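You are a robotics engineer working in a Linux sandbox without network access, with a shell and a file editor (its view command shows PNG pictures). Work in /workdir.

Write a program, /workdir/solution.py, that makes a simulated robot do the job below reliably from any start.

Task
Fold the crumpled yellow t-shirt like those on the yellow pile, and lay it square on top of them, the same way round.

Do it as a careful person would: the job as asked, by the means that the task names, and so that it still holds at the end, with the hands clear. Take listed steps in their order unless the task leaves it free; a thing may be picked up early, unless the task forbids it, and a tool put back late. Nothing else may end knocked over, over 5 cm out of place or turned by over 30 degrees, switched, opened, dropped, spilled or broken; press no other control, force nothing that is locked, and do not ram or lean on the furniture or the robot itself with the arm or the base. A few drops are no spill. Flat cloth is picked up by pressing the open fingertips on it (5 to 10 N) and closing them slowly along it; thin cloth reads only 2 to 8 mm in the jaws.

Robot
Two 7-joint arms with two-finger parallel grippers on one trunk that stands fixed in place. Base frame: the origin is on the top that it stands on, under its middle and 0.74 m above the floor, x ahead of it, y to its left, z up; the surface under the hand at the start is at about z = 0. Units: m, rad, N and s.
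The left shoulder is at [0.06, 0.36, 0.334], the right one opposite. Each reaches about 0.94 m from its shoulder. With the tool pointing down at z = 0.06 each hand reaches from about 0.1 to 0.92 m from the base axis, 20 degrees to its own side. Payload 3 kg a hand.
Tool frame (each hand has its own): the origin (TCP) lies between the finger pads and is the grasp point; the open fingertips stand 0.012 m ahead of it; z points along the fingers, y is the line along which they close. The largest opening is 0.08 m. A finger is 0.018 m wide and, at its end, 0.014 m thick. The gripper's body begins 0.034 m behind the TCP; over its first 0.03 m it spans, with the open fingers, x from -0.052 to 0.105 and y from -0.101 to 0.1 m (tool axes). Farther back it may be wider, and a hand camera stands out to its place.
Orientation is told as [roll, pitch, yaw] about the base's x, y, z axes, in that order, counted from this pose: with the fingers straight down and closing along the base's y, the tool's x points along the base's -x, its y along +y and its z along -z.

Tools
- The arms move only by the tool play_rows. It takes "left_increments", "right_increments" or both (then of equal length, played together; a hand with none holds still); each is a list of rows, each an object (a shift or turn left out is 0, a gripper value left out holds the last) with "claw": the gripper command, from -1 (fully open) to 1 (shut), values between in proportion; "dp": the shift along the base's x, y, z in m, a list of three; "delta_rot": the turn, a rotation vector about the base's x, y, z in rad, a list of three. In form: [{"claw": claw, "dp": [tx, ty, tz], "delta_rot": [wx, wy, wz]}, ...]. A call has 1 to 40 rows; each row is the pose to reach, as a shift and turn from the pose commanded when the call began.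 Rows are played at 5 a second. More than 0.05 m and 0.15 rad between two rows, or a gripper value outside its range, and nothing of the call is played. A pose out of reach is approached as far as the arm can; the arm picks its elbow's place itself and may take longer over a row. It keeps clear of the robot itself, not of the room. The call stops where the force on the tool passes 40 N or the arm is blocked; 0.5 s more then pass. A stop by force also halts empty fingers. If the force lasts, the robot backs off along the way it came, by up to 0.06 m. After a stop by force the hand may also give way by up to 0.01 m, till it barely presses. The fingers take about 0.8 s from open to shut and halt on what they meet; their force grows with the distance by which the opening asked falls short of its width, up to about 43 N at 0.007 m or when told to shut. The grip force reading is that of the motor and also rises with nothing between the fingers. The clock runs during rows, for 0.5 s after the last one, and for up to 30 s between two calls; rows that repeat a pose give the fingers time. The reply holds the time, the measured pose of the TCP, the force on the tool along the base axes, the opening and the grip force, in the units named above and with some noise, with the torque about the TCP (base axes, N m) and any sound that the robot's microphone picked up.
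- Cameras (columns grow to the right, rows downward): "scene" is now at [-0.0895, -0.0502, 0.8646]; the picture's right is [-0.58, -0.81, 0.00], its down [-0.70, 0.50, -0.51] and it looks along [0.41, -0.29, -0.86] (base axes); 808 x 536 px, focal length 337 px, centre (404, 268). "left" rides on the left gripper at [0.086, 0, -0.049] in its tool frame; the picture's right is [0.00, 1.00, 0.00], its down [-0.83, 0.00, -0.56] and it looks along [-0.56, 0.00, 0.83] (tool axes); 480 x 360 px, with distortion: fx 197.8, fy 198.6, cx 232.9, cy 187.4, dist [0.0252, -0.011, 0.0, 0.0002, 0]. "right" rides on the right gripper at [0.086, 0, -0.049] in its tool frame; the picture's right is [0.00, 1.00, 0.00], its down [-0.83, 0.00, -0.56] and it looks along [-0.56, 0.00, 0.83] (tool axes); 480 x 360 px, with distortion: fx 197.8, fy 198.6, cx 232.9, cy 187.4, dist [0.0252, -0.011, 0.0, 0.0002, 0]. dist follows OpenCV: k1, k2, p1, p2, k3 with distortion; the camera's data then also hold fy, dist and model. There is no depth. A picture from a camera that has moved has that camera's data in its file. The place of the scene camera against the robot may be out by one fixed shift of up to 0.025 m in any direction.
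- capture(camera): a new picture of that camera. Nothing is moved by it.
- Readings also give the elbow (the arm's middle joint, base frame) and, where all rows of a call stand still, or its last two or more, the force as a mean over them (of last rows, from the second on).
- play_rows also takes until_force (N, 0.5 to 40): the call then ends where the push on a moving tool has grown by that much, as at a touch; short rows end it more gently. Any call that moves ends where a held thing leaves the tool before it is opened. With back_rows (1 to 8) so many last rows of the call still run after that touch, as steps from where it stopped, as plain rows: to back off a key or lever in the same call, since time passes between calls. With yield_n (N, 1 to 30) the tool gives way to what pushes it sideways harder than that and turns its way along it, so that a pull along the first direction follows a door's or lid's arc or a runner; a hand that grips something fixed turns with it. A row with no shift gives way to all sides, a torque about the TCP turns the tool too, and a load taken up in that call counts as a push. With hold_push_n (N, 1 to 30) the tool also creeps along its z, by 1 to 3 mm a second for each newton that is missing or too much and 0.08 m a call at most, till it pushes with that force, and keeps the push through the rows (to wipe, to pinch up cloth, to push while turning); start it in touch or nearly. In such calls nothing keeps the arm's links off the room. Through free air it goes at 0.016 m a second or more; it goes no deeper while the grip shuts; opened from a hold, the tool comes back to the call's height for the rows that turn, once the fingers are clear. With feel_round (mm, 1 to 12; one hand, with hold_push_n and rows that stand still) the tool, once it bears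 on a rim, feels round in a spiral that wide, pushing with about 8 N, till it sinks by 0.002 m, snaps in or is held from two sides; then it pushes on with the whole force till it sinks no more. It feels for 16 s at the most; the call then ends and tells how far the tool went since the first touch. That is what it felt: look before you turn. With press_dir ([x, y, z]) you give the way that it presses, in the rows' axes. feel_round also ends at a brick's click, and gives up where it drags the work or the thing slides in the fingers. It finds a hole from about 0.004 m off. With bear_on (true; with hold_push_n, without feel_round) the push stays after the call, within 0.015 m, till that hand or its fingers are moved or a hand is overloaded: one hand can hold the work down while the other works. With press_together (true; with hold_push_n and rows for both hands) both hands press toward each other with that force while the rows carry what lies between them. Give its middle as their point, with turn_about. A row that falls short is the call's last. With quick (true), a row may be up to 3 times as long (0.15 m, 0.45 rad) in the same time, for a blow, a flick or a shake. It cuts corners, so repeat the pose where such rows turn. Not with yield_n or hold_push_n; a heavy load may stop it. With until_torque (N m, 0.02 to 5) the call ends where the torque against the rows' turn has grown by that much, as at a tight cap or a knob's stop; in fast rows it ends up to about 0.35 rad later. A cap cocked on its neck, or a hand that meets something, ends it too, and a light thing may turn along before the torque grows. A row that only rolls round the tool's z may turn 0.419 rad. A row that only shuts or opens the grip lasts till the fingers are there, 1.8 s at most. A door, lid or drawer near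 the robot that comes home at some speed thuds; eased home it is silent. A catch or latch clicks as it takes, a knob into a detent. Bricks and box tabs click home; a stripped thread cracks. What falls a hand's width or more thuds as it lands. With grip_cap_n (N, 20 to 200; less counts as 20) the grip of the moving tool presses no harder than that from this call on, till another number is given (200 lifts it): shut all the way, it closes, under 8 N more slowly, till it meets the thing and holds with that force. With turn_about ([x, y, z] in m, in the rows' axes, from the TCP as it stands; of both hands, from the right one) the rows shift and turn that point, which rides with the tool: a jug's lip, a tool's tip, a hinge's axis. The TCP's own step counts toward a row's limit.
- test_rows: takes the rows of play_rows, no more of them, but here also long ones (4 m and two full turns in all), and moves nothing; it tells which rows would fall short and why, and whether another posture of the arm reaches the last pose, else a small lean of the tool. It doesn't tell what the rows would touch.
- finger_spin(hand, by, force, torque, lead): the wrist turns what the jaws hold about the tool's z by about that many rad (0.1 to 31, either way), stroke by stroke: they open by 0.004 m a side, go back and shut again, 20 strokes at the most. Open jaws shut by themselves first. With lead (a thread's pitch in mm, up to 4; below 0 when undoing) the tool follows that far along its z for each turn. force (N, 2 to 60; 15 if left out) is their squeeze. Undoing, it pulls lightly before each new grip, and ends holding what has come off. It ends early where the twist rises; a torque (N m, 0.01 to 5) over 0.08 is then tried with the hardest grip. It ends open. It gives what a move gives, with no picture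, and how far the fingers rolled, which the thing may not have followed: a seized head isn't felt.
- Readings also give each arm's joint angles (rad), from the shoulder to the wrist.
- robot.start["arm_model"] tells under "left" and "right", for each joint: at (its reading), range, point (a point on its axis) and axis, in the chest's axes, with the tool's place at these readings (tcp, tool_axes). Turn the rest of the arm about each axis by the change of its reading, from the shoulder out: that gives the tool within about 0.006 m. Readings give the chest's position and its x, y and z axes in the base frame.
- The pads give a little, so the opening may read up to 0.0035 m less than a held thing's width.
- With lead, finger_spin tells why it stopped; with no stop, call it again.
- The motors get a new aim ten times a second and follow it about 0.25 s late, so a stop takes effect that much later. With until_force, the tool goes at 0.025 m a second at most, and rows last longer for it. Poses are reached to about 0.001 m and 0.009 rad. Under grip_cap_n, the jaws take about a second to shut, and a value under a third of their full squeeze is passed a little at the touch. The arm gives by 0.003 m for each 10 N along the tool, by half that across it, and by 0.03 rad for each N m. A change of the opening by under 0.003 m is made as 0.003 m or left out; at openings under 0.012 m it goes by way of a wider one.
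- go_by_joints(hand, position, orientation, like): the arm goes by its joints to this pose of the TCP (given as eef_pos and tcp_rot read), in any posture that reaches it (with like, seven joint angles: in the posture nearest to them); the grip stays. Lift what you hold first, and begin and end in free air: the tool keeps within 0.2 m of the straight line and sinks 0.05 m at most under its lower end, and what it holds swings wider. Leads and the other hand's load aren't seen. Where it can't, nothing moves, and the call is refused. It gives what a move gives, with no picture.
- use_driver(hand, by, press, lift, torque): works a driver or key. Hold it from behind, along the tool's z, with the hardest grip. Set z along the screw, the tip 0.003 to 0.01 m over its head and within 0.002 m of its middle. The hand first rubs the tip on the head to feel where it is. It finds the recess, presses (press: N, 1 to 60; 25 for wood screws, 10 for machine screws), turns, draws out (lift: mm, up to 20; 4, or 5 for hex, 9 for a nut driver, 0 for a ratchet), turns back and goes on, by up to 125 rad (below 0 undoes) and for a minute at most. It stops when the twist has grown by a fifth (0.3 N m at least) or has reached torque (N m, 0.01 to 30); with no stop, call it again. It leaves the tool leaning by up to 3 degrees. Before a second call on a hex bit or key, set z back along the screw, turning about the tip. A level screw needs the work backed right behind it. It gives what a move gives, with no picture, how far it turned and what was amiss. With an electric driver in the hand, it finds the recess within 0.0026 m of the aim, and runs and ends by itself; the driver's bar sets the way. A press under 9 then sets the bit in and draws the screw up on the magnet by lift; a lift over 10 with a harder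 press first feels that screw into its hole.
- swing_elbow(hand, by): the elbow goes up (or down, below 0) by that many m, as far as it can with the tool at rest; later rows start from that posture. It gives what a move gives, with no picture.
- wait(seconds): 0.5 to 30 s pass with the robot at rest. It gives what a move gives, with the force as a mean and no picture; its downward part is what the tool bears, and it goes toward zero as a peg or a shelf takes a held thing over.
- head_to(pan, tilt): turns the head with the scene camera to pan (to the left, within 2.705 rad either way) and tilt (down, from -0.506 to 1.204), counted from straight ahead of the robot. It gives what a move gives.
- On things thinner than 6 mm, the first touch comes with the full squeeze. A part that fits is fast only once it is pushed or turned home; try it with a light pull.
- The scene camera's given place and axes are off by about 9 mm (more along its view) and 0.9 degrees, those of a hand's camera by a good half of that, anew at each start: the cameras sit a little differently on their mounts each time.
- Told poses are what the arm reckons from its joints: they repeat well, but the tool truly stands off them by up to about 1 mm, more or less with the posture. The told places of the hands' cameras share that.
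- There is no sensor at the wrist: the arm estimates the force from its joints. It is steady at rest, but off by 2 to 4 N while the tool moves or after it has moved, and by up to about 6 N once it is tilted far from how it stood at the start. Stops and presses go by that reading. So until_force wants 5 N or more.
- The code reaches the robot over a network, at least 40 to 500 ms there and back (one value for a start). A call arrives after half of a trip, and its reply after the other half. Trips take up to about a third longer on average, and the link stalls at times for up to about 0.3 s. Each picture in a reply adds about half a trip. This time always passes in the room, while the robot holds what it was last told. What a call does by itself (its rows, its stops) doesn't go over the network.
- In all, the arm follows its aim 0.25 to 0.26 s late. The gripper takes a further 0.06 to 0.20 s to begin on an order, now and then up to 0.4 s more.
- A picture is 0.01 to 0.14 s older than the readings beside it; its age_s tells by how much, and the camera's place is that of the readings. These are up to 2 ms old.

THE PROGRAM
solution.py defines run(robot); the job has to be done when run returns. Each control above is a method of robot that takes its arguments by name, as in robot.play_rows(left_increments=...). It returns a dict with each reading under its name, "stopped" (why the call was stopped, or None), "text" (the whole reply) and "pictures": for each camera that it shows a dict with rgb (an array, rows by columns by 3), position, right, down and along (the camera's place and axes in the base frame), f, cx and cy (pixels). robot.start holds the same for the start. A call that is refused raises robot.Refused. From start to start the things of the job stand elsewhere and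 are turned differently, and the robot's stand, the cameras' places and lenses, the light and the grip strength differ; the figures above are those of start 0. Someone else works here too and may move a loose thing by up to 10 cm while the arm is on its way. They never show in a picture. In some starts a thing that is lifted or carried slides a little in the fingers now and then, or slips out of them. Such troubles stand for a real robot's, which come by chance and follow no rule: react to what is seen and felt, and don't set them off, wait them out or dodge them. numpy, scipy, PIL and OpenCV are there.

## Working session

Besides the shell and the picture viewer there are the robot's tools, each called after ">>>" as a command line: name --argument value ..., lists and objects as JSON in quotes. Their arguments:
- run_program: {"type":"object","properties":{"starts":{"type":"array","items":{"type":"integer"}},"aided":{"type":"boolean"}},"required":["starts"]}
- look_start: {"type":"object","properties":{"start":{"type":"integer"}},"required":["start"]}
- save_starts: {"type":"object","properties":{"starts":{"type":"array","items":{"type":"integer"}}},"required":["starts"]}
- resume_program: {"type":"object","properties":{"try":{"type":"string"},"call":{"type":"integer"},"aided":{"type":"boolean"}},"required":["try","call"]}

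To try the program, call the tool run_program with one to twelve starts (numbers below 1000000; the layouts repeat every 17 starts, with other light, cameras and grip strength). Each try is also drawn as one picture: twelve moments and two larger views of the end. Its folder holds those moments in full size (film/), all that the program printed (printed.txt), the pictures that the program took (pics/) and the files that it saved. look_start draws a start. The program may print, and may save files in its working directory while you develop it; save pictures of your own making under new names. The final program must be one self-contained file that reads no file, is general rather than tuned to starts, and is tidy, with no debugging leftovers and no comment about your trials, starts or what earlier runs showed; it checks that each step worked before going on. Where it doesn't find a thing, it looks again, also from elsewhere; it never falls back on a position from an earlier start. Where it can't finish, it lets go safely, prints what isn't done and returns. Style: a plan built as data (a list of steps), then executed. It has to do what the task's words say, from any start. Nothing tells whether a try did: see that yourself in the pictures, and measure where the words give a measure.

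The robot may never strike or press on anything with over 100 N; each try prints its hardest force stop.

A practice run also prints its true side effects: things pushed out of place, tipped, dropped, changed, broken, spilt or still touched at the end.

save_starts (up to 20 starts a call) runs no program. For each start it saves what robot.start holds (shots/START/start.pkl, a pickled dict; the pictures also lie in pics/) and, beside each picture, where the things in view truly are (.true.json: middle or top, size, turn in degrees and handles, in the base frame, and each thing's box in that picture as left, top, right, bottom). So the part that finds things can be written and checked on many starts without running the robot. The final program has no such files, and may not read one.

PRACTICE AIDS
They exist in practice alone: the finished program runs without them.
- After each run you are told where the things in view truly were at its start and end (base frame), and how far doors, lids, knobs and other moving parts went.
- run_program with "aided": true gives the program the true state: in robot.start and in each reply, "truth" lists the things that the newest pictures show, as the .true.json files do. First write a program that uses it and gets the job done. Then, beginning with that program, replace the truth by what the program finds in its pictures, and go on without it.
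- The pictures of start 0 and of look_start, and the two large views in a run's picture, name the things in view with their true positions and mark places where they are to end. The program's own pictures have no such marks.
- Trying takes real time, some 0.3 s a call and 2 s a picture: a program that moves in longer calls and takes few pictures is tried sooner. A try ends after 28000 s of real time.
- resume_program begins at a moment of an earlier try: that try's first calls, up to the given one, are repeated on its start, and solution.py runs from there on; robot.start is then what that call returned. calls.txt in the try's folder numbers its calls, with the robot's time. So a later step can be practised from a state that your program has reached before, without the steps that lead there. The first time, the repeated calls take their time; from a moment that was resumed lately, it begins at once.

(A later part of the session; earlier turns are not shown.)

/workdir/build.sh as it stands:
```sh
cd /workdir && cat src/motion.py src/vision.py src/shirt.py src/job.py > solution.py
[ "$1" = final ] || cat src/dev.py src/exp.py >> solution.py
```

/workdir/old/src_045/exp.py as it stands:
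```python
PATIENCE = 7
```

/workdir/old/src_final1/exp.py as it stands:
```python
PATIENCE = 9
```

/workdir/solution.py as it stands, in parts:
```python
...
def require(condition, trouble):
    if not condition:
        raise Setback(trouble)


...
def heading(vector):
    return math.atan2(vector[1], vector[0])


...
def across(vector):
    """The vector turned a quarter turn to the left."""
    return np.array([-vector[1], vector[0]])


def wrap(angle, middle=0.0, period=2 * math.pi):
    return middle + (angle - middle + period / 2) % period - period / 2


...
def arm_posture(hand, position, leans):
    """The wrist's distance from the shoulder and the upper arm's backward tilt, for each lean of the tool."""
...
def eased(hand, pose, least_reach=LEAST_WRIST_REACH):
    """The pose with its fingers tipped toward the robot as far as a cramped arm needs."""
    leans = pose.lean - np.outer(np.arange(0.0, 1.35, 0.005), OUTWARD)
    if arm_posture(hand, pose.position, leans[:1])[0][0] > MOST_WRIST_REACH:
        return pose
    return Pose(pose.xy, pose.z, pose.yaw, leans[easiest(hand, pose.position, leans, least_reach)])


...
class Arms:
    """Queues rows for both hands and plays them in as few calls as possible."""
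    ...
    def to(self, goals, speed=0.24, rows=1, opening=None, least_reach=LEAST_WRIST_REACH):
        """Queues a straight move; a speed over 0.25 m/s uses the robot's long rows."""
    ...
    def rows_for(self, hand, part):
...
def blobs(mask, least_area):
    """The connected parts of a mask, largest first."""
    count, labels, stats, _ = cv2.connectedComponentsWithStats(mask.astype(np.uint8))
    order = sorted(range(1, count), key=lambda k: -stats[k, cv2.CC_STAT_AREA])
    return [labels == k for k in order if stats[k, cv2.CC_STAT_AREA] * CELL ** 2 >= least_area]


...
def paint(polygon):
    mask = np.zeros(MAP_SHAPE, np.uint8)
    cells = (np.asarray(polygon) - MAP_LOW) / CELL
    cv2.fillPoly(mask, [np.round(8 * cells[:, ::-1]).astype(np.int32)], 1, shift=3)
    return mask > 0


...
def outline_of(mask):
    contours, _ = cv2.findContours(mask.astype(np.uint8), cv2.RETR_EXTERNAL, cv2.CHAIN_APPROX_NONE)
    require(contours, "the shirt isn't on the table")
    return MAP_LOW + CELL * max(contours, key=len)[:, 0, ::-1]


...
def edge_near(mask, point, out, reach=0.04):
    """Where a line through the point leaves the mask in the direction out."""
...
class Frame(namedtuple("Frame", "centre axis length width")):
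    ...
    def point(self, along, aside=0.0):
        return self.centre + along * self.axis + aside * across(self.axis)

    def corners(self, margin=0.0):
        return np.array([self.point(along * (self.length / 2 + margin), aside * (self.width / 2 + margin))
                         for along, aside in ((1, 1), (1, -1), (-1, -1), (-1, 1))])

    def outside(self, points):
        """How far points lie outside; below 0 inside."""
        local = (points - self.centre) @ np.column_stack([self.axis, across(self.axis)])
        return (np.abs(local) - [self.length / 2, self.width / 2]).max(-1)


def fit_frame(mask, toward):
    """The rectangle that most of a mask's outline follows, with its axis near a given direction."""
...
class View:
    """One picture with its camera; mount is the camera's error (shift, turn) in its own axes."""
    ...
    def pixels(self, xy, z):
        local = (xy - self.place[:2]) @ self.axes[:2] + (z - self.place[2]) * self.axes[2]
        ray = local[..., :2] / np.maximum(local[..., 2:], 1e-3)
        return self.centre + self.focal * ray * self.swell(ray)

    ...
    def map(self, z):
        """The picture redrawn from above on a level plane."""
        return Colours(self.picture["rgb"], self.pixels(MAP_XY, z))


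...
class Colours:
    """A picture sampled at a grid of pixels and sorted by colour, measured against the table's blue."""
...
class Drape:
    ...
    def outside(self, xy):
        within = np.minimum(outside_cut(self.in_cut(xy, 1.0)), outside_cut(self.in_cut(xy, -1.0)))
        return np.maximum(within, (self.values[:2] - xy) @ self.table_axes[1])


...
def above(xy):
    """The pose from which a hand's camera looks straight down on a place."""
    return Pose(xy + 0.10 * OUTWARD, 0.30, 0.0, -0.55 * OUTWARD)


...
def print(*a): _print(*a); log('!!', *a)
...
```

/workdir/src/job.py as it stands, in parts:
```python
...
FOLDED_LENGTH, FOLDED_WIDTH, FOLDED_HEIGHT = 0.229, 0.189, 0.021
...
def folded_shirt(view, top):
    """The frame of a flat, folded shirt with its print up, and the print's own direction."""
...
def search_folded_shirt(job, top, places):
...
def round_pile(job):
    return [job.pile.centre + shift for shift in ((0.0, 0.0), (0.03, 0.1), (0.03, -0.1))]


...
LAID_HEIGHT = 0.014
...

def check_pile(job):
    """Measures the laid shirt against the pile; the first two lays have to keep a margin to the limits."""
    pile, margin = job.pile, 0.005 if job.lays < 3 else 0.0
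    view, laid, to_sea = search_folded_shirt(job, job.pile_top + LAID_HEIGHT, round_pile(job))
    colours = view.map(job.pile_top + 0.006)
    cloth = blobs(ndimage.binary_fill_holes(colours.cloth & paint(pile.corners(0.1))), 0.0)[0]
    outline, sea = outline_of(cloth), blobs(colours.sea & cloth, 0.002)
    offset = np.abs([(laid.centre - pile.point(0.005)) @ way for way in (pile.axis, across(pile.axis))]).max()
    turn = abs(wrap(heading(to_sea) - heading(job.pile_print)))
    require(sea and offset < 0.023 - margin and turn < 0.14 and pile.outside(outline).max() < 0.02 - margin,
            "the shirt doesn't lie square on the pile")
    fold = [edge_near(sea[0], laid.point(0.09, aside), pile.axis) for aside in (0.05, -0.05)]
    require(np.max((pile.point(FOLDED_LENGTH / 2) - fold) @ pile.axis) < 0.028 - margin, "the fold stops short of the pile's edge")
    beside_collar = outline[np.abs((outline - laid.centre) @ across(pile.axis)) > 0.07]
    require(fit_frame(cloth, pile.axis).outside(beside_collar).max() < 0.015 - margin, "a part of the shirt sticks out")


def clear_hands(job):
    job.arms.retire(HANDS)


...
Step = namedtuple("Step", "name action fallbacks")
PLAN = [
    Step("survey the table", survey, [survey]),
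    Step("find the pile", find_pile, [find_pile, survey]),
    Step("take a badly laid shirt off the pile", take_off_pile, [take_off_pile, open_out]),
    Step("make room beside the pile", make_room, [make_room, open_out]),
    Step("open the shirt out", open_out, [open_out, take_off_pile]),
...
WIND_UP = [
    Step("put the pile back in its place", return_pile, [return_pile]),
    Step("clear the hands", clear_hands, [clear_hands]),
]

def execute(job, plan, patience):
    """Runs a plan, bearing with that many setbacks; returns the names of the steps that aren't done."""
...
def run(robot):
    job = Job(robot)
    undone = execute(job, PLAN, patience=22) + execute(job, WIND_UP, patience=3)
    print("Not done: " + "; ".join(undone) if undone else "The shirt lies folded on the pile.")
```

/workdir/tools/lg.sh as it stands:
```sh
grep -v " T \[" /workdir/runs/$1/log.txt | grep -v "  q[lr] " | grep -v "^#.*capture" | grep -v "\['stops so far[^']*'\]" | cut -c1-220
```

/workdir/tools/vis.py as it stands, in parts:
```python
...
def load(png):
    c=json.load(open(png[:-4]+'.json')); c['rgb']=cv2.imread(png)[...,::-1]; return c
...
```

```bash
cd /workdir && sh tools/lg.sh 087_start70 | cut -c1-130 | head -90; sed -i "s/^VARIANT = .*/VARIANT = 'old'/" src/exp.py && sh build.sh
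```

```text
== trial slow 0.11 [[0.2202339531312289, 0.12105104787206689], [0.23389882835661874, -0.24369306953776132]]
#1 play_rows  real 6 clock 144.2 
      l [0.2209, 0.1212, 0.0157] [-0.004, 0.142, -1.532] F[-0.8, 1.4, 3.3] w0.0401 g0.2
      r [0.2341, -0.2431, 0.0172] [-0.007, 0.653, 1.599] F[-1.3, -0.8, 5.8] w0.0401 g0.1
#2 play_rows  real 14 clock 146.8 
      l [0.2211, 0.1206, 0.0158] [0.001, 0.138, -1.536] F[0.3, 0.3, 2.2] w0.0036 g42.5
      r [0.2347, -0.2426, 0.0174] [-0.007, 0.649, 1.599] F[0.2, 0.0, 4.7] w0.0036 g43.1
#3 play_rows  real 18 clock 148.0 
      l [0.2208, 0.1213, 0.0391] [-0.07, 0.145, -1.541] F[0.9, -0.2, -1.1] w0.0036 g43.1
      r [0.2336, -0.2431, 0.0406] [0.077, 0.646, 1.627] F[-0.7, 0.2, -2.2] w0.0036 g43.0
  > widths [0.0036, 0.0036]
#4 play_rows  real 22 clock 150.0 
      l [0.2206, 0.1214, 0.0942] [-0.16, 0.143, -1.548] F[-0.4, -0.8, -1.5] w0.0397 g0.0
      r [0.2343, -0.2433, 0.0952] [0.199, 0.634, 1.676] F[-0.3, -1.0, -1.4] w0.0395 g0.0
== trial slow 0.04 [[0.2901848797577713, 0.12367170887419643], [0.30384975498316114, -0.24107240853563175]]
#5 play_rows  real 28 clock 153.9 stopped in row 13 (right hand): the force on the tool passed its limit at 40 N (the readings are
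      l [0.2904, 0.1243, 0.0153] [-0.005, 0.005, -1.531] F[0.0, 0.8, -0.1] w0.0395 g0.1
      r [0.3045, -0.24, 0.0172] [-0.003, 0.351, 1.604] F[0.9, -2.1, 1.3] w0.0395 g0.1
      ['stops so far: 2, the hardest at 40 N', 'stopped in row 13 (right hand): the force on the tool passed its limit at 40 N (th
#6 play_rows  real 44 clock 160.4 
      l [0.2907, 0.124, 0.0154] [-0.003, 0.005, -1.531] F[1.5, 0.1, 4.1] w0.0036 g16.0
      r [0.3045, -0.2397, 0.0173] [-0.005, 0.349, 1.604] F[-0.4, 0.0, 1.7] w0.0032 g18.5
#7 play_rows  real 48 clock 161.5 
      l [0.2906, 0.1244, 0.0397] [-0.003, 0.005, -1.531] F[1.0, -1.0, -1.3] w0.0036 g15.5
      r [0.3045, -0.2404, 0.0425] [0.049, 0.347, 1.614] F[-0.9, -0.7, -2.8] w0.0032 g18.1
  > widths [0.0036, 0.0032]
#8 play_rows  real 52 clock 163.7 
      l [0.291, 0.1246, 0.0943] [-0.003, 0.003, -1.531] F[-1.6, -0.1, -1.1] w0.0395 g0.1
      r [0.3041, -0.2405, 0.097] [0.115, 0.344, 1.625] F[-0.3, -0.1, -1.9] w0.0401 g0.0
== trial slow -0.04 [[0.3701287959023911, 0.12666675001948735], [0.38379367112778096, -0.23807736739034083]]
#9 play_rows  real 58 clock 167.0 
      l [0.3711, 0.1264, 0.0149] [0.002, 0.0, -1.534] F[-1.3, 1.4, 6.8] w0.0397 g0.0
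      r [0.3842, -0.2384, 0.0149] [-0.003, -0.003, 1.611] F[2.2, 0.3, 5.2] w0.0401 g0.1
#10 play_rows  real 80 clock 173.7 
      l [0.371, 0.126, 0.0151] [0.007, -0.004, -1.536] F[-1.7, -0.1, 5.0] w0.0032 g18.1
      r [0.3846, -0.238, 0.0148] [-0.002, -0.007, 1.612] F[2.0, 1.1, 4.8] w0.0029 g42.6
#11 play_rows  real 84 clock 174.9 
      l [0.3706, 0.1269, 0.0373] [0.0, -0.003, -1.534] F[-0.7, -0.3, -1.4] w0.0032 g18.1
      r [0.3837, -0.239, 0.038] [0.002, -0.005, 1.611] F[1.5, 0.0, 0.3] w0.0029 g42.9
  > widths [0.0032, 0.0029]
#12 play_rows  real 91 clock 177.8 
      l [0.3703, 0.1263, 0.0926] [0.0, -0.002, -1.534] F[-0.6, -1.7, -2.1] w0.0401 g0.0
      r [0.3839, -0.2381, 0.0933] [0.002, -0.005, 1.613] F[0.9, -0.4, -1.8] w0.0399 g0.1
== trial slow -0.11 [[0.4400797225289335, 0.1292874110216169], [0.45374459775432335, -0.23545670638821128]]
#13 play_rows  real 96 clock 180.9 
      l [0.4413, 0.1291, 0.015] [-0.003, -0.002, -1.534] F[-1.4, 0.5, 3.9] w0.0403 g0.2
      r [0.4542, -0.2352, 0.0147] [0.002, -0.004, 1.607] F[0.1, 0.3, 4.5] w0.0401 g0.3
#14 play_rows  real 127 clock 191.6 
      l [0.4416, 0.1286, 0.0149] [0.002, -0.005, -1.529] F[0.4, 0.8, 4.5] w0.0036 g43.5
      r [0.4544, -0.235, 0.0147] [-0.004, -0.005, 1.613] F[-1.2, -0.9, 6.8] w0.0036 g10.9
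#15 play_rows  real 131 clock 192.8 
      l [0.4406, 0.1291, 0.0376] [0.0, -0.004, -1.529] F[-0.6, -0.9, -0.3] w0.0036 g42.5
      r [0.4537, -0.2358, 0.0373] [-0.003, -0.003, 1.611] F[1.8, -0.9, -2.5] w0.0036 g10.5
  > widths [0.0036, 0.0036]
#16 play_rows  real 137 clock 194.8 
      l [0.4411, 0.1296, 0.0923] [0.0, -0.005, -1.537] F[-1.6, -0.1, -0.7] w0.0395 g0.1
      r [0.4532, -0.2355, 0.0926] [-0.003, -0.005, 1.611] F[1.9, 0.0, -0.5] w0.0397 g0.1
```

>>> resume_program --try "083_start70" --call 57

```text
start 70: the program ran to its end; ended at 195 s after 16 calls; force stops 0; side effects: none; picture: runs/088_start70/film.png
truly, at the start (base frame, m): yellow t-shirt middle [0.286, 0.191, 0.026], its own corners (two of the hem, then the upper outer ends) [[0.269, 0.198, 0.001], [0.299, 0.139, 0.001], [0.318, 0.101, 0.005], [0.225, 0.268, 0.001]], the middle of its top edge [0.279, 0.076, 0.001], 24% lying open; folded yellow t-shirt middle [0.305, 0.605, 0.031], turned 91.0 degrees; folded yellow t-shirt middle [0.295, 0.601, 0.01], turned 89.0 degrees
truly, at the end (base frame, m): yellow t-shirt middle [0.327, -0.085, 0.005], its own corners (two of the hem, then the upper outer ends) [[0.197, 0.14, 0.002], [0.458, 0.136, 0.016], [0.522, -0.203, -0.03], [0.144, -0.184, 0.001]], the middle of its top edge [0.326, -0.281, 0.01], 88% lying open
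```

```bash
cd /workdir && cp src/exp.py old/exp_pinch.py && echo "PATIENCE = 9" > src/exp.py && python3 - <<'EOF'
p='src/job.py'; s=open(p).read()
old=s[s.index('def check_pile(job):'):s.index('def clear_hands(job):')]
new='''def look_at_stack(job):
    """The laid shirt's frame and its print's direction, the picture's colours, and the cloth of the whole stack."""
    view, laid, to_sea = search_folded_shirt(job, job.pile_top + LAID_HEIGHT, round_pile(job))
    colours = view.map(job.pile_top + 0.006)
    return laid, to_sea, colours, blobs(ndimage.binary_fill_holes(colours.cloth & paint(job.pile.corners(0.1))), 0.0)[0]


def sticking_out(cloth, laid):
    """How far the stack's outline leaves its own rectangle beside the collar."""
    outline = outline_of(cloth)
    beside_collar = outline[np.abs((outline - laid.centre) @ across(laid.axis)) > 0.07]
    return fit_frame(cloth, laid.axis).outside(beside_collar).max()


def check_pile(job):
    """Measures the laid shirt against the pile; the first two lays have to keep a margin to the limits."""
    pile, margin = job.pile, 0.005 if job.lays < 3 else 0.0
    laid, to_sea, colours, cloth = look_at_stack(job)
    sea = blobs(colours.sea & cloth, 0.002)
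    offset = np.abs([(laid.centre - pile.point(0.005)) @ way for way in (pile.axis, across(pile.axis))]).max()
    turn = abs(wrap(heading(to_sea) - heading(job.pile_print)))
    require(sea and offset < 0.023 - margin and turn < 0.14 and pile.outside(outline_of(cloth)).max() < 0.02 - margin,
            "the shirt doesn't lie square on the pile")
    fold = [edge_near(sea[0], laid.point(0.09, aside), pile.axis) for aside in (0.05, -0.05)]
    require(np.max((pile.point(FOLDED_LENGTH / 2) - fold) @ pile.axis) < 0.028 - margin, "the fold stops short of the pile's edge")
    require(sticking_out(cloth, laid) < 0.015 - margin, "a part of the shirt sticks out")


def check_returned_pile(job):
    """After the push back, the laid shirt still has to cover those under it."""
    if job.on_pile and job.pile_home is not None:
        laid, _, _, cloth = look_at_stack(job)
        require(laid.outside(outline_of(cloth)).max() < 0.023 and sticking_out(cloth, laid) < 0.015,
                "the shirts have slid against each other")


'''
s=s.replace(old,new)
s=s.replace('''    Step("put the pile back in its place", return_pile, [return_pile]),
''','''    Step("put the pile back in its place", return_pile, [return_pile]),
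    Step("keep the pile square", check_returned_pile, [check_returned_pile]),
''')
s=s.replace('''    undone = execute(job, PLAN, patience=22) + execute(job, WIND_UP, patience=3)
''','''    undone = execute(job, PLAN, patience=22)
    for step in WIND_UP:
        undone += execute(job, [step], patience=3)
''')
open(p,'w').write(s)
EOF
sh build.sh final && diff old/solution_final1.py solution.py
cat > tools/t_ret.py <<'EOF'
# the check after the push back, on saved last pictures, and on the same pictures with a second shirt pasted under the top one
import sys,pickle,glob,os; sys.path.insert(0,'/workdir/tools')
from vis import *
exec(open('/workdir/solution.py').read())
class J: pass
def verdict(p,mount,near):
    job=J(); job.on_pile=True; job.pile_home=0; job.pile_top=0.042; job.pile=near; job.arms=J(); job.arms.retire=lambda h:None
    job.view_from_above=lambda xy: View('left',p,mount)
    try: check_returned_pile(job); return 'ok'
    except Setback as e: return 'CAUGHT'
for r in sys.argv[1:]:
    mp=f'/workdir/runs/{r}/mounts.pkl'
    mount=pickle.load(open(mp,'rb'))['left'] if os.path.exists(mp) else np.zeros(6)
    for f in sorted(glob.glob(f'/workdir/runs/{r}/pics/*_left.png'))[::-1]:
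        p=load(f)
        if p['along'][2]>-0.97: continue
        v=View('left',p,mount); laid,sea=folded_shirt(v,0.042+LAID_HEIGHT)
        if laid: break
    out=[verdict(p,mount,laid)]
    for shift in (0.01,0.03):
        rgb=p['rgb'].copy(); under=laid._replace(centre=laid.point(0,shift),length=0.215)
        m=np.zeros(rgb.shape[:2],np.uint8); cv2.fillPoly(m,[np.round(v.pixels(under.corners(),0.036)).astype(np.int32)],1)
        px=np.stack(np.meshgrid(np.arange(rgb.shape[1]),np.arange(rgb.shape[0])),-1); c=Colours(rgb,px)
        rgb[(m>0)&~c.cloth]=np.median(rgb[c.yellow],axis=0); out.append(verdict({**p,'rgb':rgb},mount,laid))
    print(r,'as it is / sheared 1 cm / sheared 3 cm:',out)
EOF
python3 tools/t_ret.py 085_start119 085_start66 085_start67 083_start102 083_start70 046_start68 046_start85 045_start50 045_start51 045_start53 044_start36 044_start49 085_start60
```

```text
1212a1213,1226
> def look_at_stack(job):
>     """The laid shirt's frame and its print's direction, the picture's colours, and the cloth of the whole stack."""
>     view, laid, to_sea = search_folded_shirt(job, job.pile_top + LAID_HEIGHT, round_pile(job))
>     colours = view.map(job.pile_top + 0.006)
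>     return laid, to_sea, colours, blobs(ndimage.binary_fill_holes(colours.cloth & paint(job.pile.corners(0.1))), 0.0)[0]
> 
> 
> def sticking_out(cloth, laid):
>     """How far the stack's outline leaves its own rectangle beside the collar."""
>     outline = outline_of(cloth)
>     beside_collar = outline[np.abs((outline - laid.centre) @ across(laid.axis)) > 0.07]
>     return fit_frame(cloth, laid.axis).outside(beside_collar).max()
> 
> 
1216,1219c1230,1231
<     view, laid, to_sea = search_folded_shirt(job, job.pile_top + LAID_HEIGHT, round_pile(job))
<     colours = view.map(job.pile_top + 0.006)
<     cloth = blobs(ndimage.binary_fill_holes(colours.cloth & paint(pile.corners(0.1))), 0.0)[0]
<     outline, sea = outline_of(cloth), blobs(colours.sea & cloth, 0.002)
---
>     laid, to_sea, colours, cloth = look_at_stack(job)
>     sea = blobs(colours.sea & cloth, 0.002)
1222c1234
<     require(sea and offset < 0.023 - margin and turn < 0.14 and pile.outside(outline).max() < 0.02 - margin,
---
>     require(sea and offset < 0.023 - margin and turn < 0.14 and pile.outside(outline_of(cloth)).max() < 0.02 - margin,
1226,1227c1238,1246
<     beside_collar = outline[np.abs((outline - laid.centre) @ across(pile.axis)) > 0.07]
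<     require(fit_frame(cloth, pile.axis).outside(beside_collar).max() < 0.015 - margin, "a part of the shirt sticks out")
---
>     require(sticking_out(cloth, laid) < 0.015 - margin, "a part of the shirt sticks out")
> 
> 
> def check_returned_pile(job):
>     """After the push back, the laid shirt still has to cover those under it."""
>     if job.on_pile and job.pile_home is not None:
>         laid, _, _, cloth = look_at_stack(job)
>         require(laid.outside(outline_of(cloth)).max() < 0.023 and sticking_out(cloth, laid) < 0.015,
>                 "the shirts have slid against each other")
1259a1279
>     Step("keep the pile square", check_returned_pile, [check_returned_pile]),
1288c1308,1310
<     undone = execute(job, PLAN, patience=22) + execute(job, WIND_UP, patience=3)
---
>     undone = execute(job, PLAN, patience=22)
>     for step in WIND_UP:
>         undone += execute(job, [step], patience=3)
085_start119 as it is / sheared 1 cm / sheared 3 cm: ['ok', 'ok', 'CAUGHT']
085_start66 as it is / sheared 1 cm / sheared 3 cm: ['ok', 'ok', 'CAUGHT']
085_start67 as it is / sheared 1 cm / sheared 3 cm: ['ok', 'ok', 'CAUGHT']
083_start102 as it is / sheared 1 cm / sheared 3 cm: ['ok', 'ok', 'CAUGHT']
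083_start70 as it is / sheared 1 cm / sheared 3 cm: ['ok', 'ok', 'CAUGHT']
046_start68 as it is / sheared 1 cm / sheared 3 cm: ['ok', 'ok', 'CAUGHT']
046_start85 as it is / sheared 1 cm / sheared 3 cm: ['ok', 'ok', 'CAUGHT']
045_start50 as it is / sheared 1 cm / sheared 3 cm: ['ok', 'ok', 'CAUGHT']
045_start51 as it is / sheared 1 cm / sheared 3 cm: ['ok', 'ok', 'CAUGHT']
045_start53 as it is / sheared 1 cm / sheared 3 cm: ['ok', 'ok', 'CAUGHT']
044_start36 as it is / sheared 1 cm / sheared 3 cm: ['ok', 'ok', 'CAUGHT']
044_start49 as it is / sheared 1 cm / sheared 3 cm: ['ok', 'ok', 'CAUGHT']
085_start60 as it is / sheared 1 cm / sheared 3 cm: ['ok', 'ok', 'CAUGHT']
```

>>> run_program --starts '[69,87,71,64,65,136,83,84,72,73,74,75]'

```text
start 69: the program ran to its end; ended at 604 s after 227 calls; force stops 6, the hardest at 40 N; side effects: none; picture: runs/089_start69/film.png
truly, at the start (base frame, m): yellow t-shirt middle [0.228, -0.074, 0.026], its own corners (two of the hem, then the upper outer ends) [[0.211, -0.065, 0.001], [0.237, -0.127, 0.001], [0.255, -0.165, 0.005], [0.172, 0.007, 0.001]], the middle of its top edge [0.214, -0.188, 0.001], 24% lying open; folded yellow t-shirt middle [0.305, 0.355, 0.031], turned 91.0 degrees; folded yellow t-shirt middle [0.295, 0.351, 0.01], turned 89.0 degrees
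truly, at the end (base frame, m): yellow t-shirt middle [0.314, 0.351, 0.053], its own corners (two of the hem, then the upper outer ends) [[0.209, 0.302, 0.05], [0.207, 0.377, 0.054], [0.278, 0.309, 0.05], [0.288, 0.398, 0.057]], the middle of its top edge [0.208, 0.352, 0.051], 27% lying open; folded yellow t-shirt middle [0.305, 0.355, 0.031], turned 90.0 degrees; folded yellow t-shirt middle [0.295, 0.352, 0.01], turned 88.0 degrees
Couldn't fold in the first side: the first fold doesn't come out straight
The shirt lies folded on the pile.

start 87: the program ran to its end; ended at 58 s after 104 calls; force stops 0; side effects: none; picture: runs/089_start87/film.png
truly, at the start (base frame, m): yellow t-shirt middle [0.286, 0.191, 0.026], its own corners (two of the hem, then the upper outer ends) [[0.269, 0.198, 0.001], [0.299, 0.139, 0.001], [0.318, 0.101, 0.005], [0.225, 0.268, 0.001]], the middle of its top edge [0.279, 0.076, 0.001], 24% lying open; folded yellow t-shirt middle [0.305, 0.605, 0.031], turned 91.0 degrees; folded yellow t-shirt middle [0.295, 0.601, 0.01], turned 89.0 degrees
truly, at the end (base frame, m): yellow t-shirt middle [0.286, 0.191, 0.026], its own corners (two of the hem, then the upper outer ends) [[0.269, 0.198, 0.001], [0.299, 0.139, 0.001], [0.318, 0.101, 0.005], [0.225, 0.268, 0.001]], the middle of its top edge [0.279, 0.076, 0.001], 24% lying open; folded yellow t-shirt middle [0.305, 0.605, 0.031], turned 91.0 degrees; folded yellow t-shirt middle [0.295, 0.601, 0.01], turned 89.0 degrees
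hands: row 1 steps farther than a row can; nothing moved
Couldn't survey the table: row 1 steps farther than a row can; nothing moved
Couldn't clear the hands: row 1 steps farther than a row can; nothing moved
Couldn't survey the table: row 1 steps farther than a row can; nothing moved
Couldn't clear the hands: row 1 steps farther than a row can; nothing moved
Couldn't survey the table: row 1 steps farther than a row can; nothing moved
Couldn't clear the hands: row 1 steps farther than a row can; nothing moved
Couldn't survey the table: row 1 steps farther than a row can; nothing moved
Couldn't clear the hands: row 1 steps farther than a row can; nothing moved
Couldn't survey the table: row 1 steps farther than a row can; nothing moved
Couldn't clear the hands: row 1 steps farther than a row can; nothing moved
Couldn't survey the table: row 1 steps farther than a row can; nothing moved
Couldn't clear the hands: row 1 steps farther than a row can; nothing moved
Couldn't survey the table: row 1 steps farther than a row can; nothing moved
Couldn't clear the hands: row 1 steps farther than a row can; nothing moved
Couldn't survey the table: row 1 steps farther than a row can; nothing moved
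Couldn't clear the hands: row 1 steps farther than a row can; nothing moved
Couldn't survey the table: row 1 steps farther than a row can; nothing moved
Couldn't clear the hands: row 1 steps farther than a row can; nothing moved
Couldn't clear the hands: row 1 steps farther than a row can; nothing moved
Couldn't clear the hands: row 1 steps farther than a row can; nothing moved
Couldn't clear the hands: row 1 steps farther than a row can; nothing moved
Couldn't clear the hands: row 1 steps farther than a row can; nothing moved
Couldn't clear the hands: row 1 steps farther than a row can; nothing moved
Couldn't clear the hands: row 1 steps farther than a row can; nothing moved
Couldn't clear the hands: row 1 steps farther than a row can; nothing moved
Couldn't clear the hands: row 1 steps farther than a row can; nothing moved
Not done: survey the table; find the pile; take a badly laid shirt off the pile; make room beside the pile; open the shirt out; lay it flat; fold in the first side; fold in the second side; check the side folds; give the hands room along the strip; fold the hem up to the shoulders; check the folded shirt; slide it to the table's edge; bring the pile within reach of both hands; lay the shirt on the pile; smooth the collar; check the pile; clear the hands

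start 71: the program ran to its end; ended at 299 s after 120 calls; force stops 2, the hardest at 40 N; side effects: none; picture: runs/089_start71/film.png
truly, at the start (base frame, m): yellow t-shirt middle [0.182, 0.085, 0.026], its own corners (two of the hem, then the upper outer ends) [[0.163, 0.086, 0.001], [0.213, 0.041, 0.001], [0.245, 0.014, 0.005], [0.097, 0.135, 0.001]], the middle of its top edge [0.218, -0.024, 0.001], 24% lying open; folded yellow t-shirt middle [0.305, 0.505, 0.031], turned 91.0 degrees; folded yellow t-shirt middle [0.295, 0.501, 0.01], turned 89.0 degrees
truly, at the end (base frame, m): yellow t-shirt middle [0.317, 0.503, 0.052], its own corners (two of the hem, then the upper outer ends) [[0.203, 0.453, 0.054], [0.201, 0.551, 0.053], [0.301, 0.459, 0.051], [0.297, 0.553, 0.06]], the middle of its top edge [0.216, 0.499, 0.048], 28% lying open; folded yellow t-shirt middle [0.305, 0.505, 0.031], turned 91.0 degrees; folded yellow t-shirt middle [0.295, 0.501, 0.01], turned 89.0 degrees
The shirt lies folded on the pile.

start 64: the program ran to its end; ended at 315 s after 120 calls; force stops 2, the hardest at 40 N; side effects: none; picture: runs/089_start64/film.png
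truly, at the start (base frame, m): yellow t-shirt middle [0.19, 0.012, 0.026], its own corners (two of the hem, then the upper outer ends) [[0.173, 0.02, 0.001], [0.202, -0.041, 0.001], [0.22, -0.078, 0.005], [0.131, 0.091, 0.001]], the middle of its top edge [0.18, -0.103, 0.001], 24% lying open; folded yellow t-shirt middle [0.305, 0.355, 0.031], turned 91.0 degrees
truly, at the end (base frame, m): yellow t-shirt middle [0.313, 0.354, 0.052], its own corners (two of the hem, then the upper outer ends) [[0.214, 0.322, 0.048], [0.205, 0.39, 0.053], [0.288, 0.308, 0.052], [0.285, 0.4, 0.058]], the middle of its top edge [0.207, 0.36, 0.05], 27% lying open; folded yellow t-shirt middle [0.305, 0.355, 0.031], turned 91.0 degrees; folded yellow t-shirt middle [0.295, 0.351, 0.01], turned 88.0 degrees
The shirt lies folded on the pile.

start 65: the program ran to its end; ended at 539 s after 225 calls; force stops 4, the hardest at 40 N; side effects: none; picture: runs/089_start65/film.png
truly, at the start (base frame, m): yellow t-shirt middle [0.222, 0.037, 0.026], its own corners (two of the hem, then the upper outer ends) [[0.204, 0.042, 0.001], [0.241, -0.013, 0.001], [0.264, -0.048, 0.005], [0.152, 0.107, 0.001]], the middle of its top edge [0.228, -0.078, 0.001], 24% lying open; folded yellow t-shirt middle [0.305, 0.455, 0.031], turned 91.0 degrees; folded yellow t-shirt middle [0.295, 0.451, 0.01], turned 89.0 degrees
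truly, at the end (base frame, m): yellow t-shirt middle [0.316, 0.452, 0.053], its own corners (two of the hem, then the upper outer ends) [[0.209, 0.425, 0.048], [0.212, 0.492, 0.05], [0.311, 0.409, 0.052], [0.283, 0.494, 0.058]], the middle of its top edge [0.206, 0.454, 0.047], 27% lying open; folded yellow t-shirt middle [0.305, 0.455, 0.031], turned 91.0 degrees; folded yellow t-shirt middle [0.295, 0.451, 0.01], turned 89.0 degrees
Couldn't fold in the first side: the first fold doesn't come out straight
The shirt lies folded on the pile.

start 136: the program ran to its end; ended at 714 s after 279 calls; force stops 4, the hardest at 40 N; side effects: none; picture: runs/089_start136/film.png
truly, at the start (base frame, m): yellow t-shirt middle [0.245, -0.162, 0.026], its own corners (two of the hem, then the upper outer ends) [[0.227, -0.155, 0.001], [0.26, -0.213, 0.001], [0.281, -0.25, 0.005], [0.181, -0.087, 0.001]], the middle of its top edge [0.243, -0.277, 0.001], 24% lying open
truly, at the end (base frame, m): yellow t-shirt middle [0.281, 0.194, 0.055], its own corners (two of the hem, then the upper outer ends) [[0.194, 0.137, 0.053], [0.182, 0.232, 0.05], [0.247, 0.153, 0.052], [0.248, 0.229, 0.068]], the middle of its top edge [0.173, 0.205, 0.048], 26% lying open; folded yellow t-shirt middle [0.273, 0.202, 0.031], turned 95.0 degrees; folded yellow t-shirt middle [0.258, 0.202, 0.01], turned 89.0 degrees
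Couldn't check the pile: the shirt doesn't lie square on the pile
Couldn't check the pile: the shirt doesn't lie square on the pile
Couldn't open the shirt out: the fingers missed the cloth
The shirt lies folded on the pile.

start 83: the program ran to its end; ended at 693 s after 273 calls; force stops 3, the hardest at 40 N; side effects: none; picture: runs/089_start83/film.png
truly, at the start (base frame, m): yellow t-shirt middle [0.214, 0.126, 0.026], its own corners (two of the hem, then the upper outer ends) [[0.195, 0.13, 0.001], [0.236, 0.078, 0.001], [0.263, 0.045, 0.005], [0.139, 0.19, 0.001]], the middle of its top edge [0.229, 0.012, 0.001], 24% lying open; folded yellow t-shirt middle [0.305, 0.555, 0.031], turned 91.0 degrees; folded yellow t-shirt middle [0.295, 0.551, 0.01], turned 89.0 degrees
truly, at the end (base frame, m): yellow t-shirt middle [0.326, 0.558, 0.053], its own corners (two of the hem, then the upper outer ends) [[0.226, 0.521, 0.049], [0.218, 0.619, 0.051], [0.315, 0.525, 0.048], [0.301, 0.604, 0.055]], the middle of its top edge [0.215, 0.57, 0.05], 29% lying open; folded yellow t-shirt middle [0.312, 0.559, 0.031], turned 90.0 degrees; folded yellow t-shirt middle [0.302, 0.555, 0.01], turned 87.0 degrees
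Couldn't check the pile: the shirt doesn't lie square on the pile
Couldn't check the pile: the shirt doesn't lie square on the pile
The shirt lies folded on the pile.

start 84: the program ran to its end; ended at 308 s after 132 calls; force stops 1, the hardest at 40 N; side effects: none; picture: runs/089_start84/film.png
truly, at the start (base frame, m): yellow t-shirt middle [0.262, 0.241, 0.026], its own corners (two of the hem, then the upper outer ends) [[0.245, 0.25, 0.001], [0.271, 0.188, 0.001], [0.288, 0.149, 0.005], [0.207, 0.323, 0.001]], the middle of its top edge [0.247, 0.127, 0.001], 24% lying open; folded yellow t-shirt middle [0.305, 0.655, 0.031], turned 91.0 degrees; folded yellow t-shirt middle [0.295, 0.651, 0.01], turned 89.0 degrees
truly, at the end (base frame, m): yellow t-shirt middle [0.313, 0.662, 0.054], its own corners (two of the hem, then the upper outer ends) [[0.197, 0.619, 0.056], [0.2, 0.697, 0.053], [0.297, 0.613, 0.051], [0.293, 0.71, 0.056]], the middle of its top edge [0.219, 0.654, 0.06], 27% lying open; folded yellow t-shirt middle [0.309, 0.659, 0.031], turned 90.0 degrees; folded yellow t-shirt middle [0.299, 0.655, 0.01], turned 87.0 degrees
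The shirt lies folded on the pile.

start 72: the program ran to its end; ended at 292 s after 121 calls; force stops 2, the hardest at 40 N; side effects: none; picture: runs/089_start72/film.png
truly, at the start (base frame, m): yellow t-shirt middle [0.218, -0.042, 0.026], its own corners (two of the hem, then the upper outer ends) [[0.199, -0.044, 0.001], [0.254, -0.082, 0.001], [0.289, -0.105, 0.005], [0.127, -0.004, 0.001]], the middle of its top edge [0.267, -0.147, 0.001], 24% lying open
truly, at the end (base frame, m): yellow t-shirt middle [0.308, 0.353, 0.053], its own corners (two of the hem, then the upper outer ends) [[0.192, 0.313, 0.056], [0.203, 0.387, 0.052], [0.267, 0.31, 0.051], [0.293, 0.405, 0.06]], the middle of its top edge [0.208, 0.35, 0.049], 27% lying open; folded yellow t-shirt middle [0.305, 0.355, 0.031], turned 91.0 degrees; folded yellow t-shirt middle [0.295, 0.351, 0.01], turned 89.0 degrees
The shirt lies folded on the pile.

start 73: the program ran to its end; ended at 312 s after 118 calls; force stops 1, the hardest at 40 N; side effects: none; picture: runs/089_start73/film.png
truly, at the start (base frame, m): yellow t-shirt middle [0.249, 0.113, 0.026], its own corners (two of the hem, then the upper outer ends) [[0.233, 0.123, 0.001], [0.255, 0.06, 0.001], [0.27, 0.021, 0.005], [0.198, 0.198, 0.001]], the middle of its top edge [0.228, 0.0, 0.001], 24% lying open; folded yellow t-shirt middle [0.305, 0.455, 0.031], turned 91.0 degrees; folded yellow t-shirt middle [0.295, 0.451, 0.01], turned 89.0 degrees
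truly, at the end (base frame, m): yellow t-shirt middle [0.31, 0.451, 0.054], its own corners (two of the hem, then the upper outer ends) [[0.198, 0.413, 0.051], [0.2, 0.48, 0.052], [0.292, 0.405, 0.05], [0.293, 0.505, 0.056]], the middle of its top edge [0.211, 0.444, 0.048], 28% lying open; folded yellow t-shirt middle [0.305, 0.455, 0.031], turned 91.0 degrees; folded yellow t-shirt middle [0.295, 0.451, 0.01], turned 89.0 degrees
The shirt lies folded on the pile.

start 74: the program ran to its end; ended at 469 s after 179 calls; force stops 0; side effects: none; picture: runs/089_start74/film.png
truly, at the start (base frame, m): yellow t-shirt middle [0.211, 0.086, 0.026], its own corners (two of the hem, then the upper outer ends) [[0.192, 0.09, 0.001], [0.234, 0.038, 0.001], [0.261, 0.005, 0.005], [0.135, 0.15, 0.001]], the middle of its top edge [0.227, -0.028, 0.001], 24% lying open; folded yellow t-shirt middle [0.305, 0.505, 0.031], turned 91.0 degrees; folded yellow t-shirt middle [0.295, 0.501, 0.01], turned 89.0 degrees
truly, at the end (base frame, m): yellow t-shirt middle [0.316, 0.503, 0.054], its own corners (two of the hem, then the upper outer ends) [[0.209, 0.472, 0.05], [0.2, 0.547, 0.051], [0.314, 0.455, 0.051], [0.287, 0.541, 0.057]], the middle of its top edge [0.21, 0.513, 0.049], 28% lying open; folded yellow t-shirt middle [0.305, 0.505, 0.031], turned 91.0 degrees; folded yellow t-shirt middle [0.295, 0.501, 0.01], turned 89.0 degrees
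Couldn't open the shirt out: the shoulders don't come free
The shirt lies folded on the pile.

start 75: the program ran to its end; ended at 1177 s after 466 calls; force stops 2, the hardest at 40 N; side effects: none; picture: runs/089_start75/film.png
truly, at the start (base frame, m): yellow t-shirt middle [0.228, 0.086, 0.026], its own corners (two of the hem, then the upper outer ends) [[0.209, 0.087, 0.001], [0.256, 0.04, 0.001], [0.287, 0.011, 0.005], [0.145, 0.14, 0.001]], the middle of its top edge [0.257, -0.025, 0.001], 24% lying open; folded yellow t-shirt middle [0.305, 0.455, 0.031], turned 91.0 degrees; folded yellow t-shirt middle [0.295, 0.451, 0.01], turned 89.0 degrees
truly, at the end (base frame, m): yellow t-shirt middle [0.317, 0.452, 0.052], its own corners (two of the hem, then the upper outer ends) [[0.208, 0.409, 0.048], [0.209, 0.498, 0.048], [0.295, 0.412, 0.049], [0.299, 0.505, 0.063]], the middle of its top edge [0.212, 0.45, 0.049], 29% lying open; folded yellow t-shirt middle [0.305, 0.455, 0.031], turned 91.0 degrees; folded yellow t-shirt middle [0.295, 0.451, 0.01], turned 89.0 degrees
Couldn't fold in the first side: the first fold doesn't come out straight
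Couldn't fold in the first side: the shirt doesn't lie flat
Couldn't check the pile: the shirt doesn't lie square on the pile
Couldn't check the pile: the shirt doesn't lie square on the pile
Couldn't open the shirt out: the shoulders don't come free
The shirt lies folded on the pile.
```

>>> save_starts --starts '[87]'

```text
shots/87: start.pkl, pics/000_scene.true.json, pics/000_right.true.json, pics/000_left.true.json
```

```bash
cd /workdir && head -5 runs/089_start87/printed.txt; head -12 runs/089_start87/calls.txt; ls shots | tr '\n' ' '; python3 - <<'EOF'
import pickle,glob
import numpy as np
np.set_printoptions(precision=3,suppress=True)
for f in sorted(glob.glob('/workdir/shots/*/start.pkl'),key=lambda f:int(f.split('/')[-2])):
    s=pickle.load(open(f,'rb'))
    print(f.split('/')[-2],s['left_eef_pos'],s['left_tcp_rot'],s['right_eef_pos'],s['right_tcp_rot'],s['left_width'],s['right_width'])
EOF
```

```text
Couldn't survey the table: row 1 steps farther than a row can; nothing moved
Couldn't clear the hands: row 1 steps farther than a row can; nothing moved
Couldn't survey the table: row 1 steps farther than a row can; nothing moved
Couldn't clear the hands: row 1 steps farther than a row can; nothing moved
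Couldn't survey the table: row 1 steps farther than a row can; nothing moved
1 1.2 s head_to
2 2.7 s play_rows
3 3.9 s head_to
4 5.0 s play_rows
5 6.2 s head_to
6 7.3 s play_rows
7 8.4 s head_to
8 9.5 s play_rows
9 10.7 s head_to
10 11.8 s play_rows
11 13.0 s head_to
12 14.1 s play_rows
0 1 10 11 12 13 14 15 16 2 3 4 5 6 7 8 87 9 0 [0.6432, -0.0252, 0.2732] [0.0, 0.0, 0.0] [0.3734, -0.5078, 0.3274] [0.0, 0.0, 0.0] 0.0799 0.0799
1 [0.5755, 0.1573, 0.3537] [0.0, 0.0, 0.0] [0.5075, -0.3187, 0.3641] [0.0, 0.0, 0.0] 0.08 0.08
2 [0.3802, 0.5538, 0.2839] [0.0, 0.0, -0.002] [0.5989, 0.1046, 0.2689] [0.0, 0.002, -0.002] 0.0799 0.0799
3 [0.4171, 0.5263, 0.3514] [0.0, 0.0, 0.0] [0.6427, 0.0291, 0.2628] [0.0, 0.0, 0.0] 0.08 0.08
4 [0.5126, 0.1477, 0.357] [0.0, 0.0, 0.0] [0.5533, -0.3921, 0.3091] [0.0, 0.0, 0.0] 0.0799 0.0799
5 [0.5197, 0.447, 0.2628] [0.0, 0.0, 0.0] [0.6487, -0.1605, 0.3441] [0.0, 0.0, 0.0] 0.08 0.08
6 [0.455, 0.4943, 0.3187] [0.0, 0.0, 0.001] [0.6007, 0.0542, 0.2669] [0.0, 0.0, 0.0] 0.08 0.08
7 [0.52, 0.4255, 0.3009] [0.0, 0.0, 0.0] [0.557, -0.0569, 0.3083] [0.0, 0.0, -0.002] 0.0799 0.0799
8 [0.5312, 0.1543, 0.2998] [0.0, 0.0, 0.0] [0.4851, -0.3249, 0.2959] [0.002, 0.002, -0.002] 0.0799 0.0799
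9 [0.6222, 0.2152, 0.3076] [0.0, 0.0, 0.0] [0.513, -0.3794, 0.2827] [0.0, 0.0, -0.002] 0.0801 0.0801
10 [0.6789, 0.1559, 0.2763] [0.0, 0.0, 0.0] [0.4634, -0.3056, 0.3276] [0.0, 0.0, 0.0] 0.0802 0.0802
11 [0.6616, 0.2188, 0.2775] [0.0, 0.0, -0.002] [0.5597, -0.4133, 0.3334] [0.0, 0.0, 0.0] 0.0801 0.0801
12 [0.5271, 0.37, 0.3412] [0.0, 0.0, -0.002] [0.5757, -0.0389, 0.2874] [0.0, 0.0, 0.0] 0.0801 0.0801
13 [0.5909, 0.1987, 0.2848] [0.002, 0.002, 0.0] [0.5265, -0.3212, 0.3152] [0.0, 0.0, 0.0] 0.0799 0.0799
14 [0.5126, 0.4339, 0.3076] [0.0, 0.0, -0.002] [0.6769, -0.1275, 0.3296] [0.0, 0.0, 0.0] 0.0801 0.0801
15 [0.4268, 0.519, 0.3352] [0.0, 0.0, 0.0] [0.6144, 0.061, 0.311] [0.0, 0.0, 0.0] 0.08 0.08
16 [0.4357, 0.4648, 0.3651] [0.0, -0.002, 0.0] [0.5972, 0.0491, 0.2886] [0.0, 0.0, 0.0] 0.0801 0.0801
87 [0.3035, 0.4707, 0.3444] [0.001, 0.0, 0.0] [0.5519, 0.0933, 0.325] [0.0, 0.0, 0.0] 0.0801 0.0801
```

View /workdir/runs/089_start87/film.png

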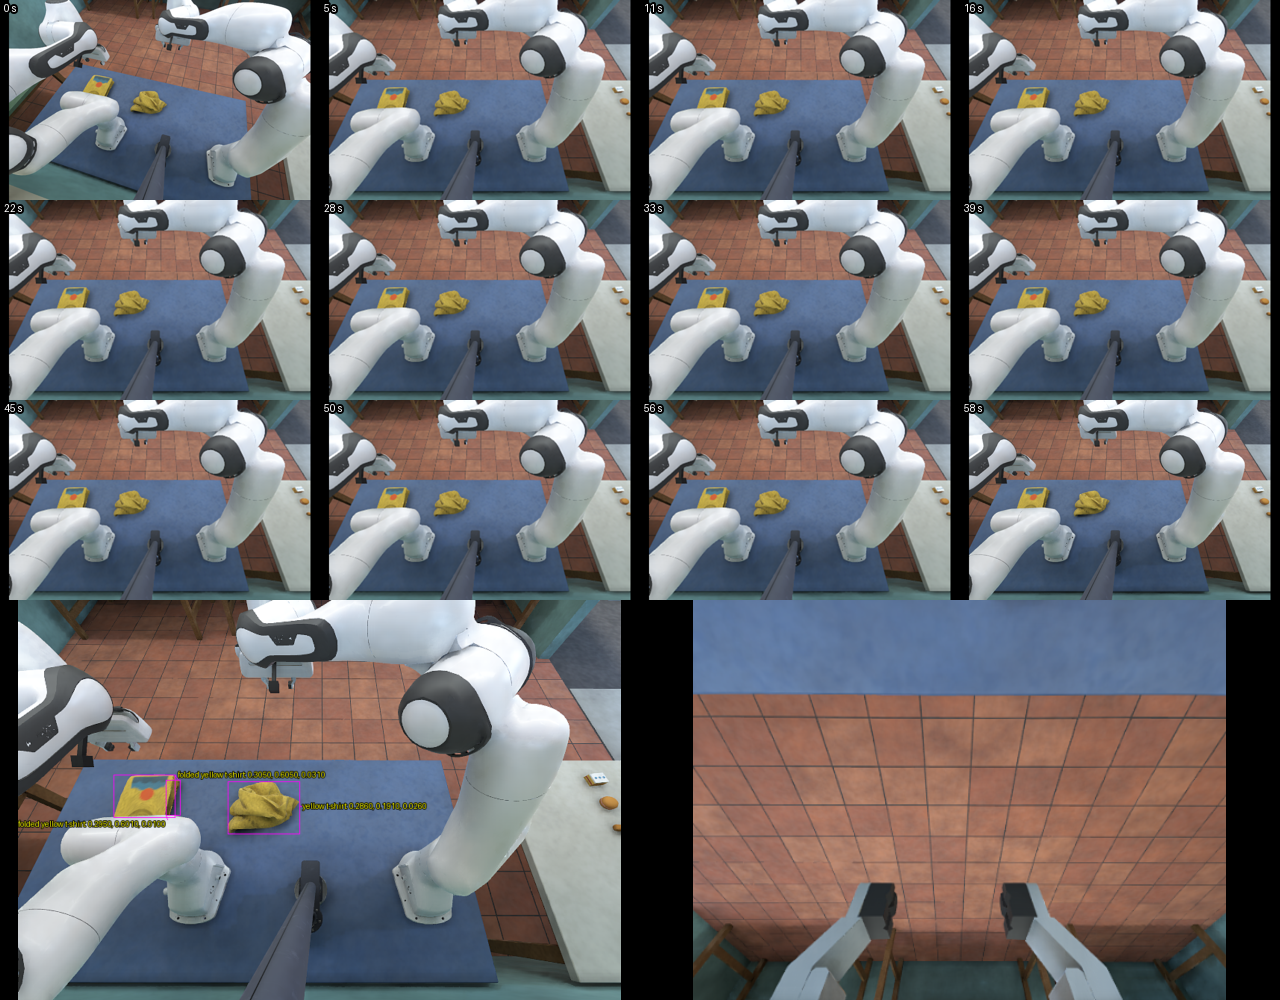

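```bash
cd /workdir && python3 - <<'EOF'
import pickle,numpy as np
np.set_printoptions(precision=3,suppress=True)
exec(open('/workdir/solution.py').read())
s=pickle.load(open('/workdir/shots/87/start.pkl','rb'))
print(s['left_joint angles'],s['left_elbow'],s['right_joint angles'])
print([ (j['range']) for j in s['arm_model']['left']['joints']] if 'joints' in s['arm_model']['left'] else s['arm_model']['left'])
class R: start=s
a=Arms(R)
print('posture',arm_posture('left',a.aim['left'].position,np.zeros((1,2))),'eased lean',eased('left',a.aim['left']).lean)
a.to({"left": above(np.array([0.34, 0.42])), "right": above(np.array([0.34, -0.22]))}, speed=0.5)
for r in a.rows_for('left',a.queue): print(np.array(r['dp']),np.array(r['delta_rot']))
EOF
python3 tools/t_last.py 089_start69 089_start71 089_start64 089_start65 089_start136 089_start83 089_start84 089_start72 089_start73 089_start74 089_start75
```

```text
[-0.049, -1.012, -0.319, 2.813, -0.279, 1.325, -0.152] [-0.1671, 0.375, 0.5679] [0.696, 0.379, 0.058, 1.569, -0.023, 1.192, 0.759]
{'at': [-0.04852, -1.01159, -0.31992, 2.81434, -0.2789, 1.32418, -0.15254], 'range': [[-2.86234, 2.86234], [-1.72788, 1.72788], [-2.86234, 2.86234], [0.10472, 3.03687], [-2.86234, 2.86234], [-0.57596, 3.12414], [-3.64774, 2.07694]], 'point': [[0.06, 0.36, 0.0], [0.06, 0.36, 0.0], [-0.2076, 0.347, 0.1677], [-0.1673, 0.3749, 0.2341], [0.2164, 0.4571, 0.2174], [0.2164, 0.4571, 0.2174], [0.3034, 0.4705, 0.1105]], 'axis': [[0.0, 0.0, -1.0], [-0.0486, 0.9988, 0.0], [0.8467, 0.0412, -0.5305], [-0.2128, 0.94, -0.2666], [-0.9585, -0.1478, 0.2437], [-0.1523, 0.9883, 0.0004], [-0.0004, -0.0005, 1.0]], 'slides': [False, False, False, False, False, False, False], 'tcp': [0.3035, 0.4706, 0.0105], 'tool_axes': [[-1.0, -0.0004, -0.0004], [-0.0004, 1.0, 0.0005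], [0.0004, 0.0005, -1.0]]}
posture (array([0.282]), array([0.962])) eased lean [-0.54   0.001]
[ 0.004 -0.002 -0.001] [-0.     0.518  0.   ]
[ 0.009 -0.003 -0.003] [-0.     0.501  0.   ]
[ 0.028 -0.011 -0.009] [-0.     0.419  0.   ]
[ 0.064 -0.024 -0.021] [-0.     0.259  0.   ]
[ 0.1   -0.037 -0.033] [-0.001  0.405  0.   ]
[ 0.137 -0.051 -0.044] [-0.001  0.55   0.   ]
089_start69 255_left.png extent 0.224 x 0.201 own 0.212 x 0.190 stray 0.009 out 0.013 [0.3   0.347] 3.0
089_start71 139_left.png extent 0.221 x 0.202 own 0.213 x 0.199 stray 0.003 out 0.012 [0.305 0.504] 1.4
089_start64 140_left.png extent 0.218 x 0.197 own 0.206 x 0.189 stray 0.006 out 0.006 [0.303 0.354] 0.3
089_start65 253_left.png extent 0.218 x 0.193 own 0.207 x 0.189 stray 0.004 out 0.006 [0.309 0.441] 0.7
089_start136 304_left.png extent 0.224 x 0.196 own 0.211 x 0.185 stray 0.006 out 0.013 [0.271 0.203] 5.6
089_start83 299_left.png extent 0.224 x 0.205 own 0.212 x 0.201 stray 0.004 out 0.011 [0.31  0.552] -0.7
089_start84 151_left.png extent 0.223 x 0.199 own 0.216 x 0.194 stray 0.004 out 0.005 [0.31  0.657] 1.4
089_start72 140_left.png extent 0.225 x 0.202 own 0.214 x 0.195 stray 0.004 out 0.012 [0.305 0.348] -0.7
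089_start73 138_left.png extent 0.225 x 0.198 own 0.218 x 0.197 stray 0.001 out 0.011 [0.302 0.444] 1.3
089_start74 203_left.png extent 0.213 x 0.197 own 0.204 x 0.189 stray 0.006 out 0.005 [0.311 0.503] 2.5
089_start75 494_left.png extent 0.224 x 0.201 own 0.210 x 0.199 stray 0.001 out 0.012 [0.309 0.444] 2.0
```

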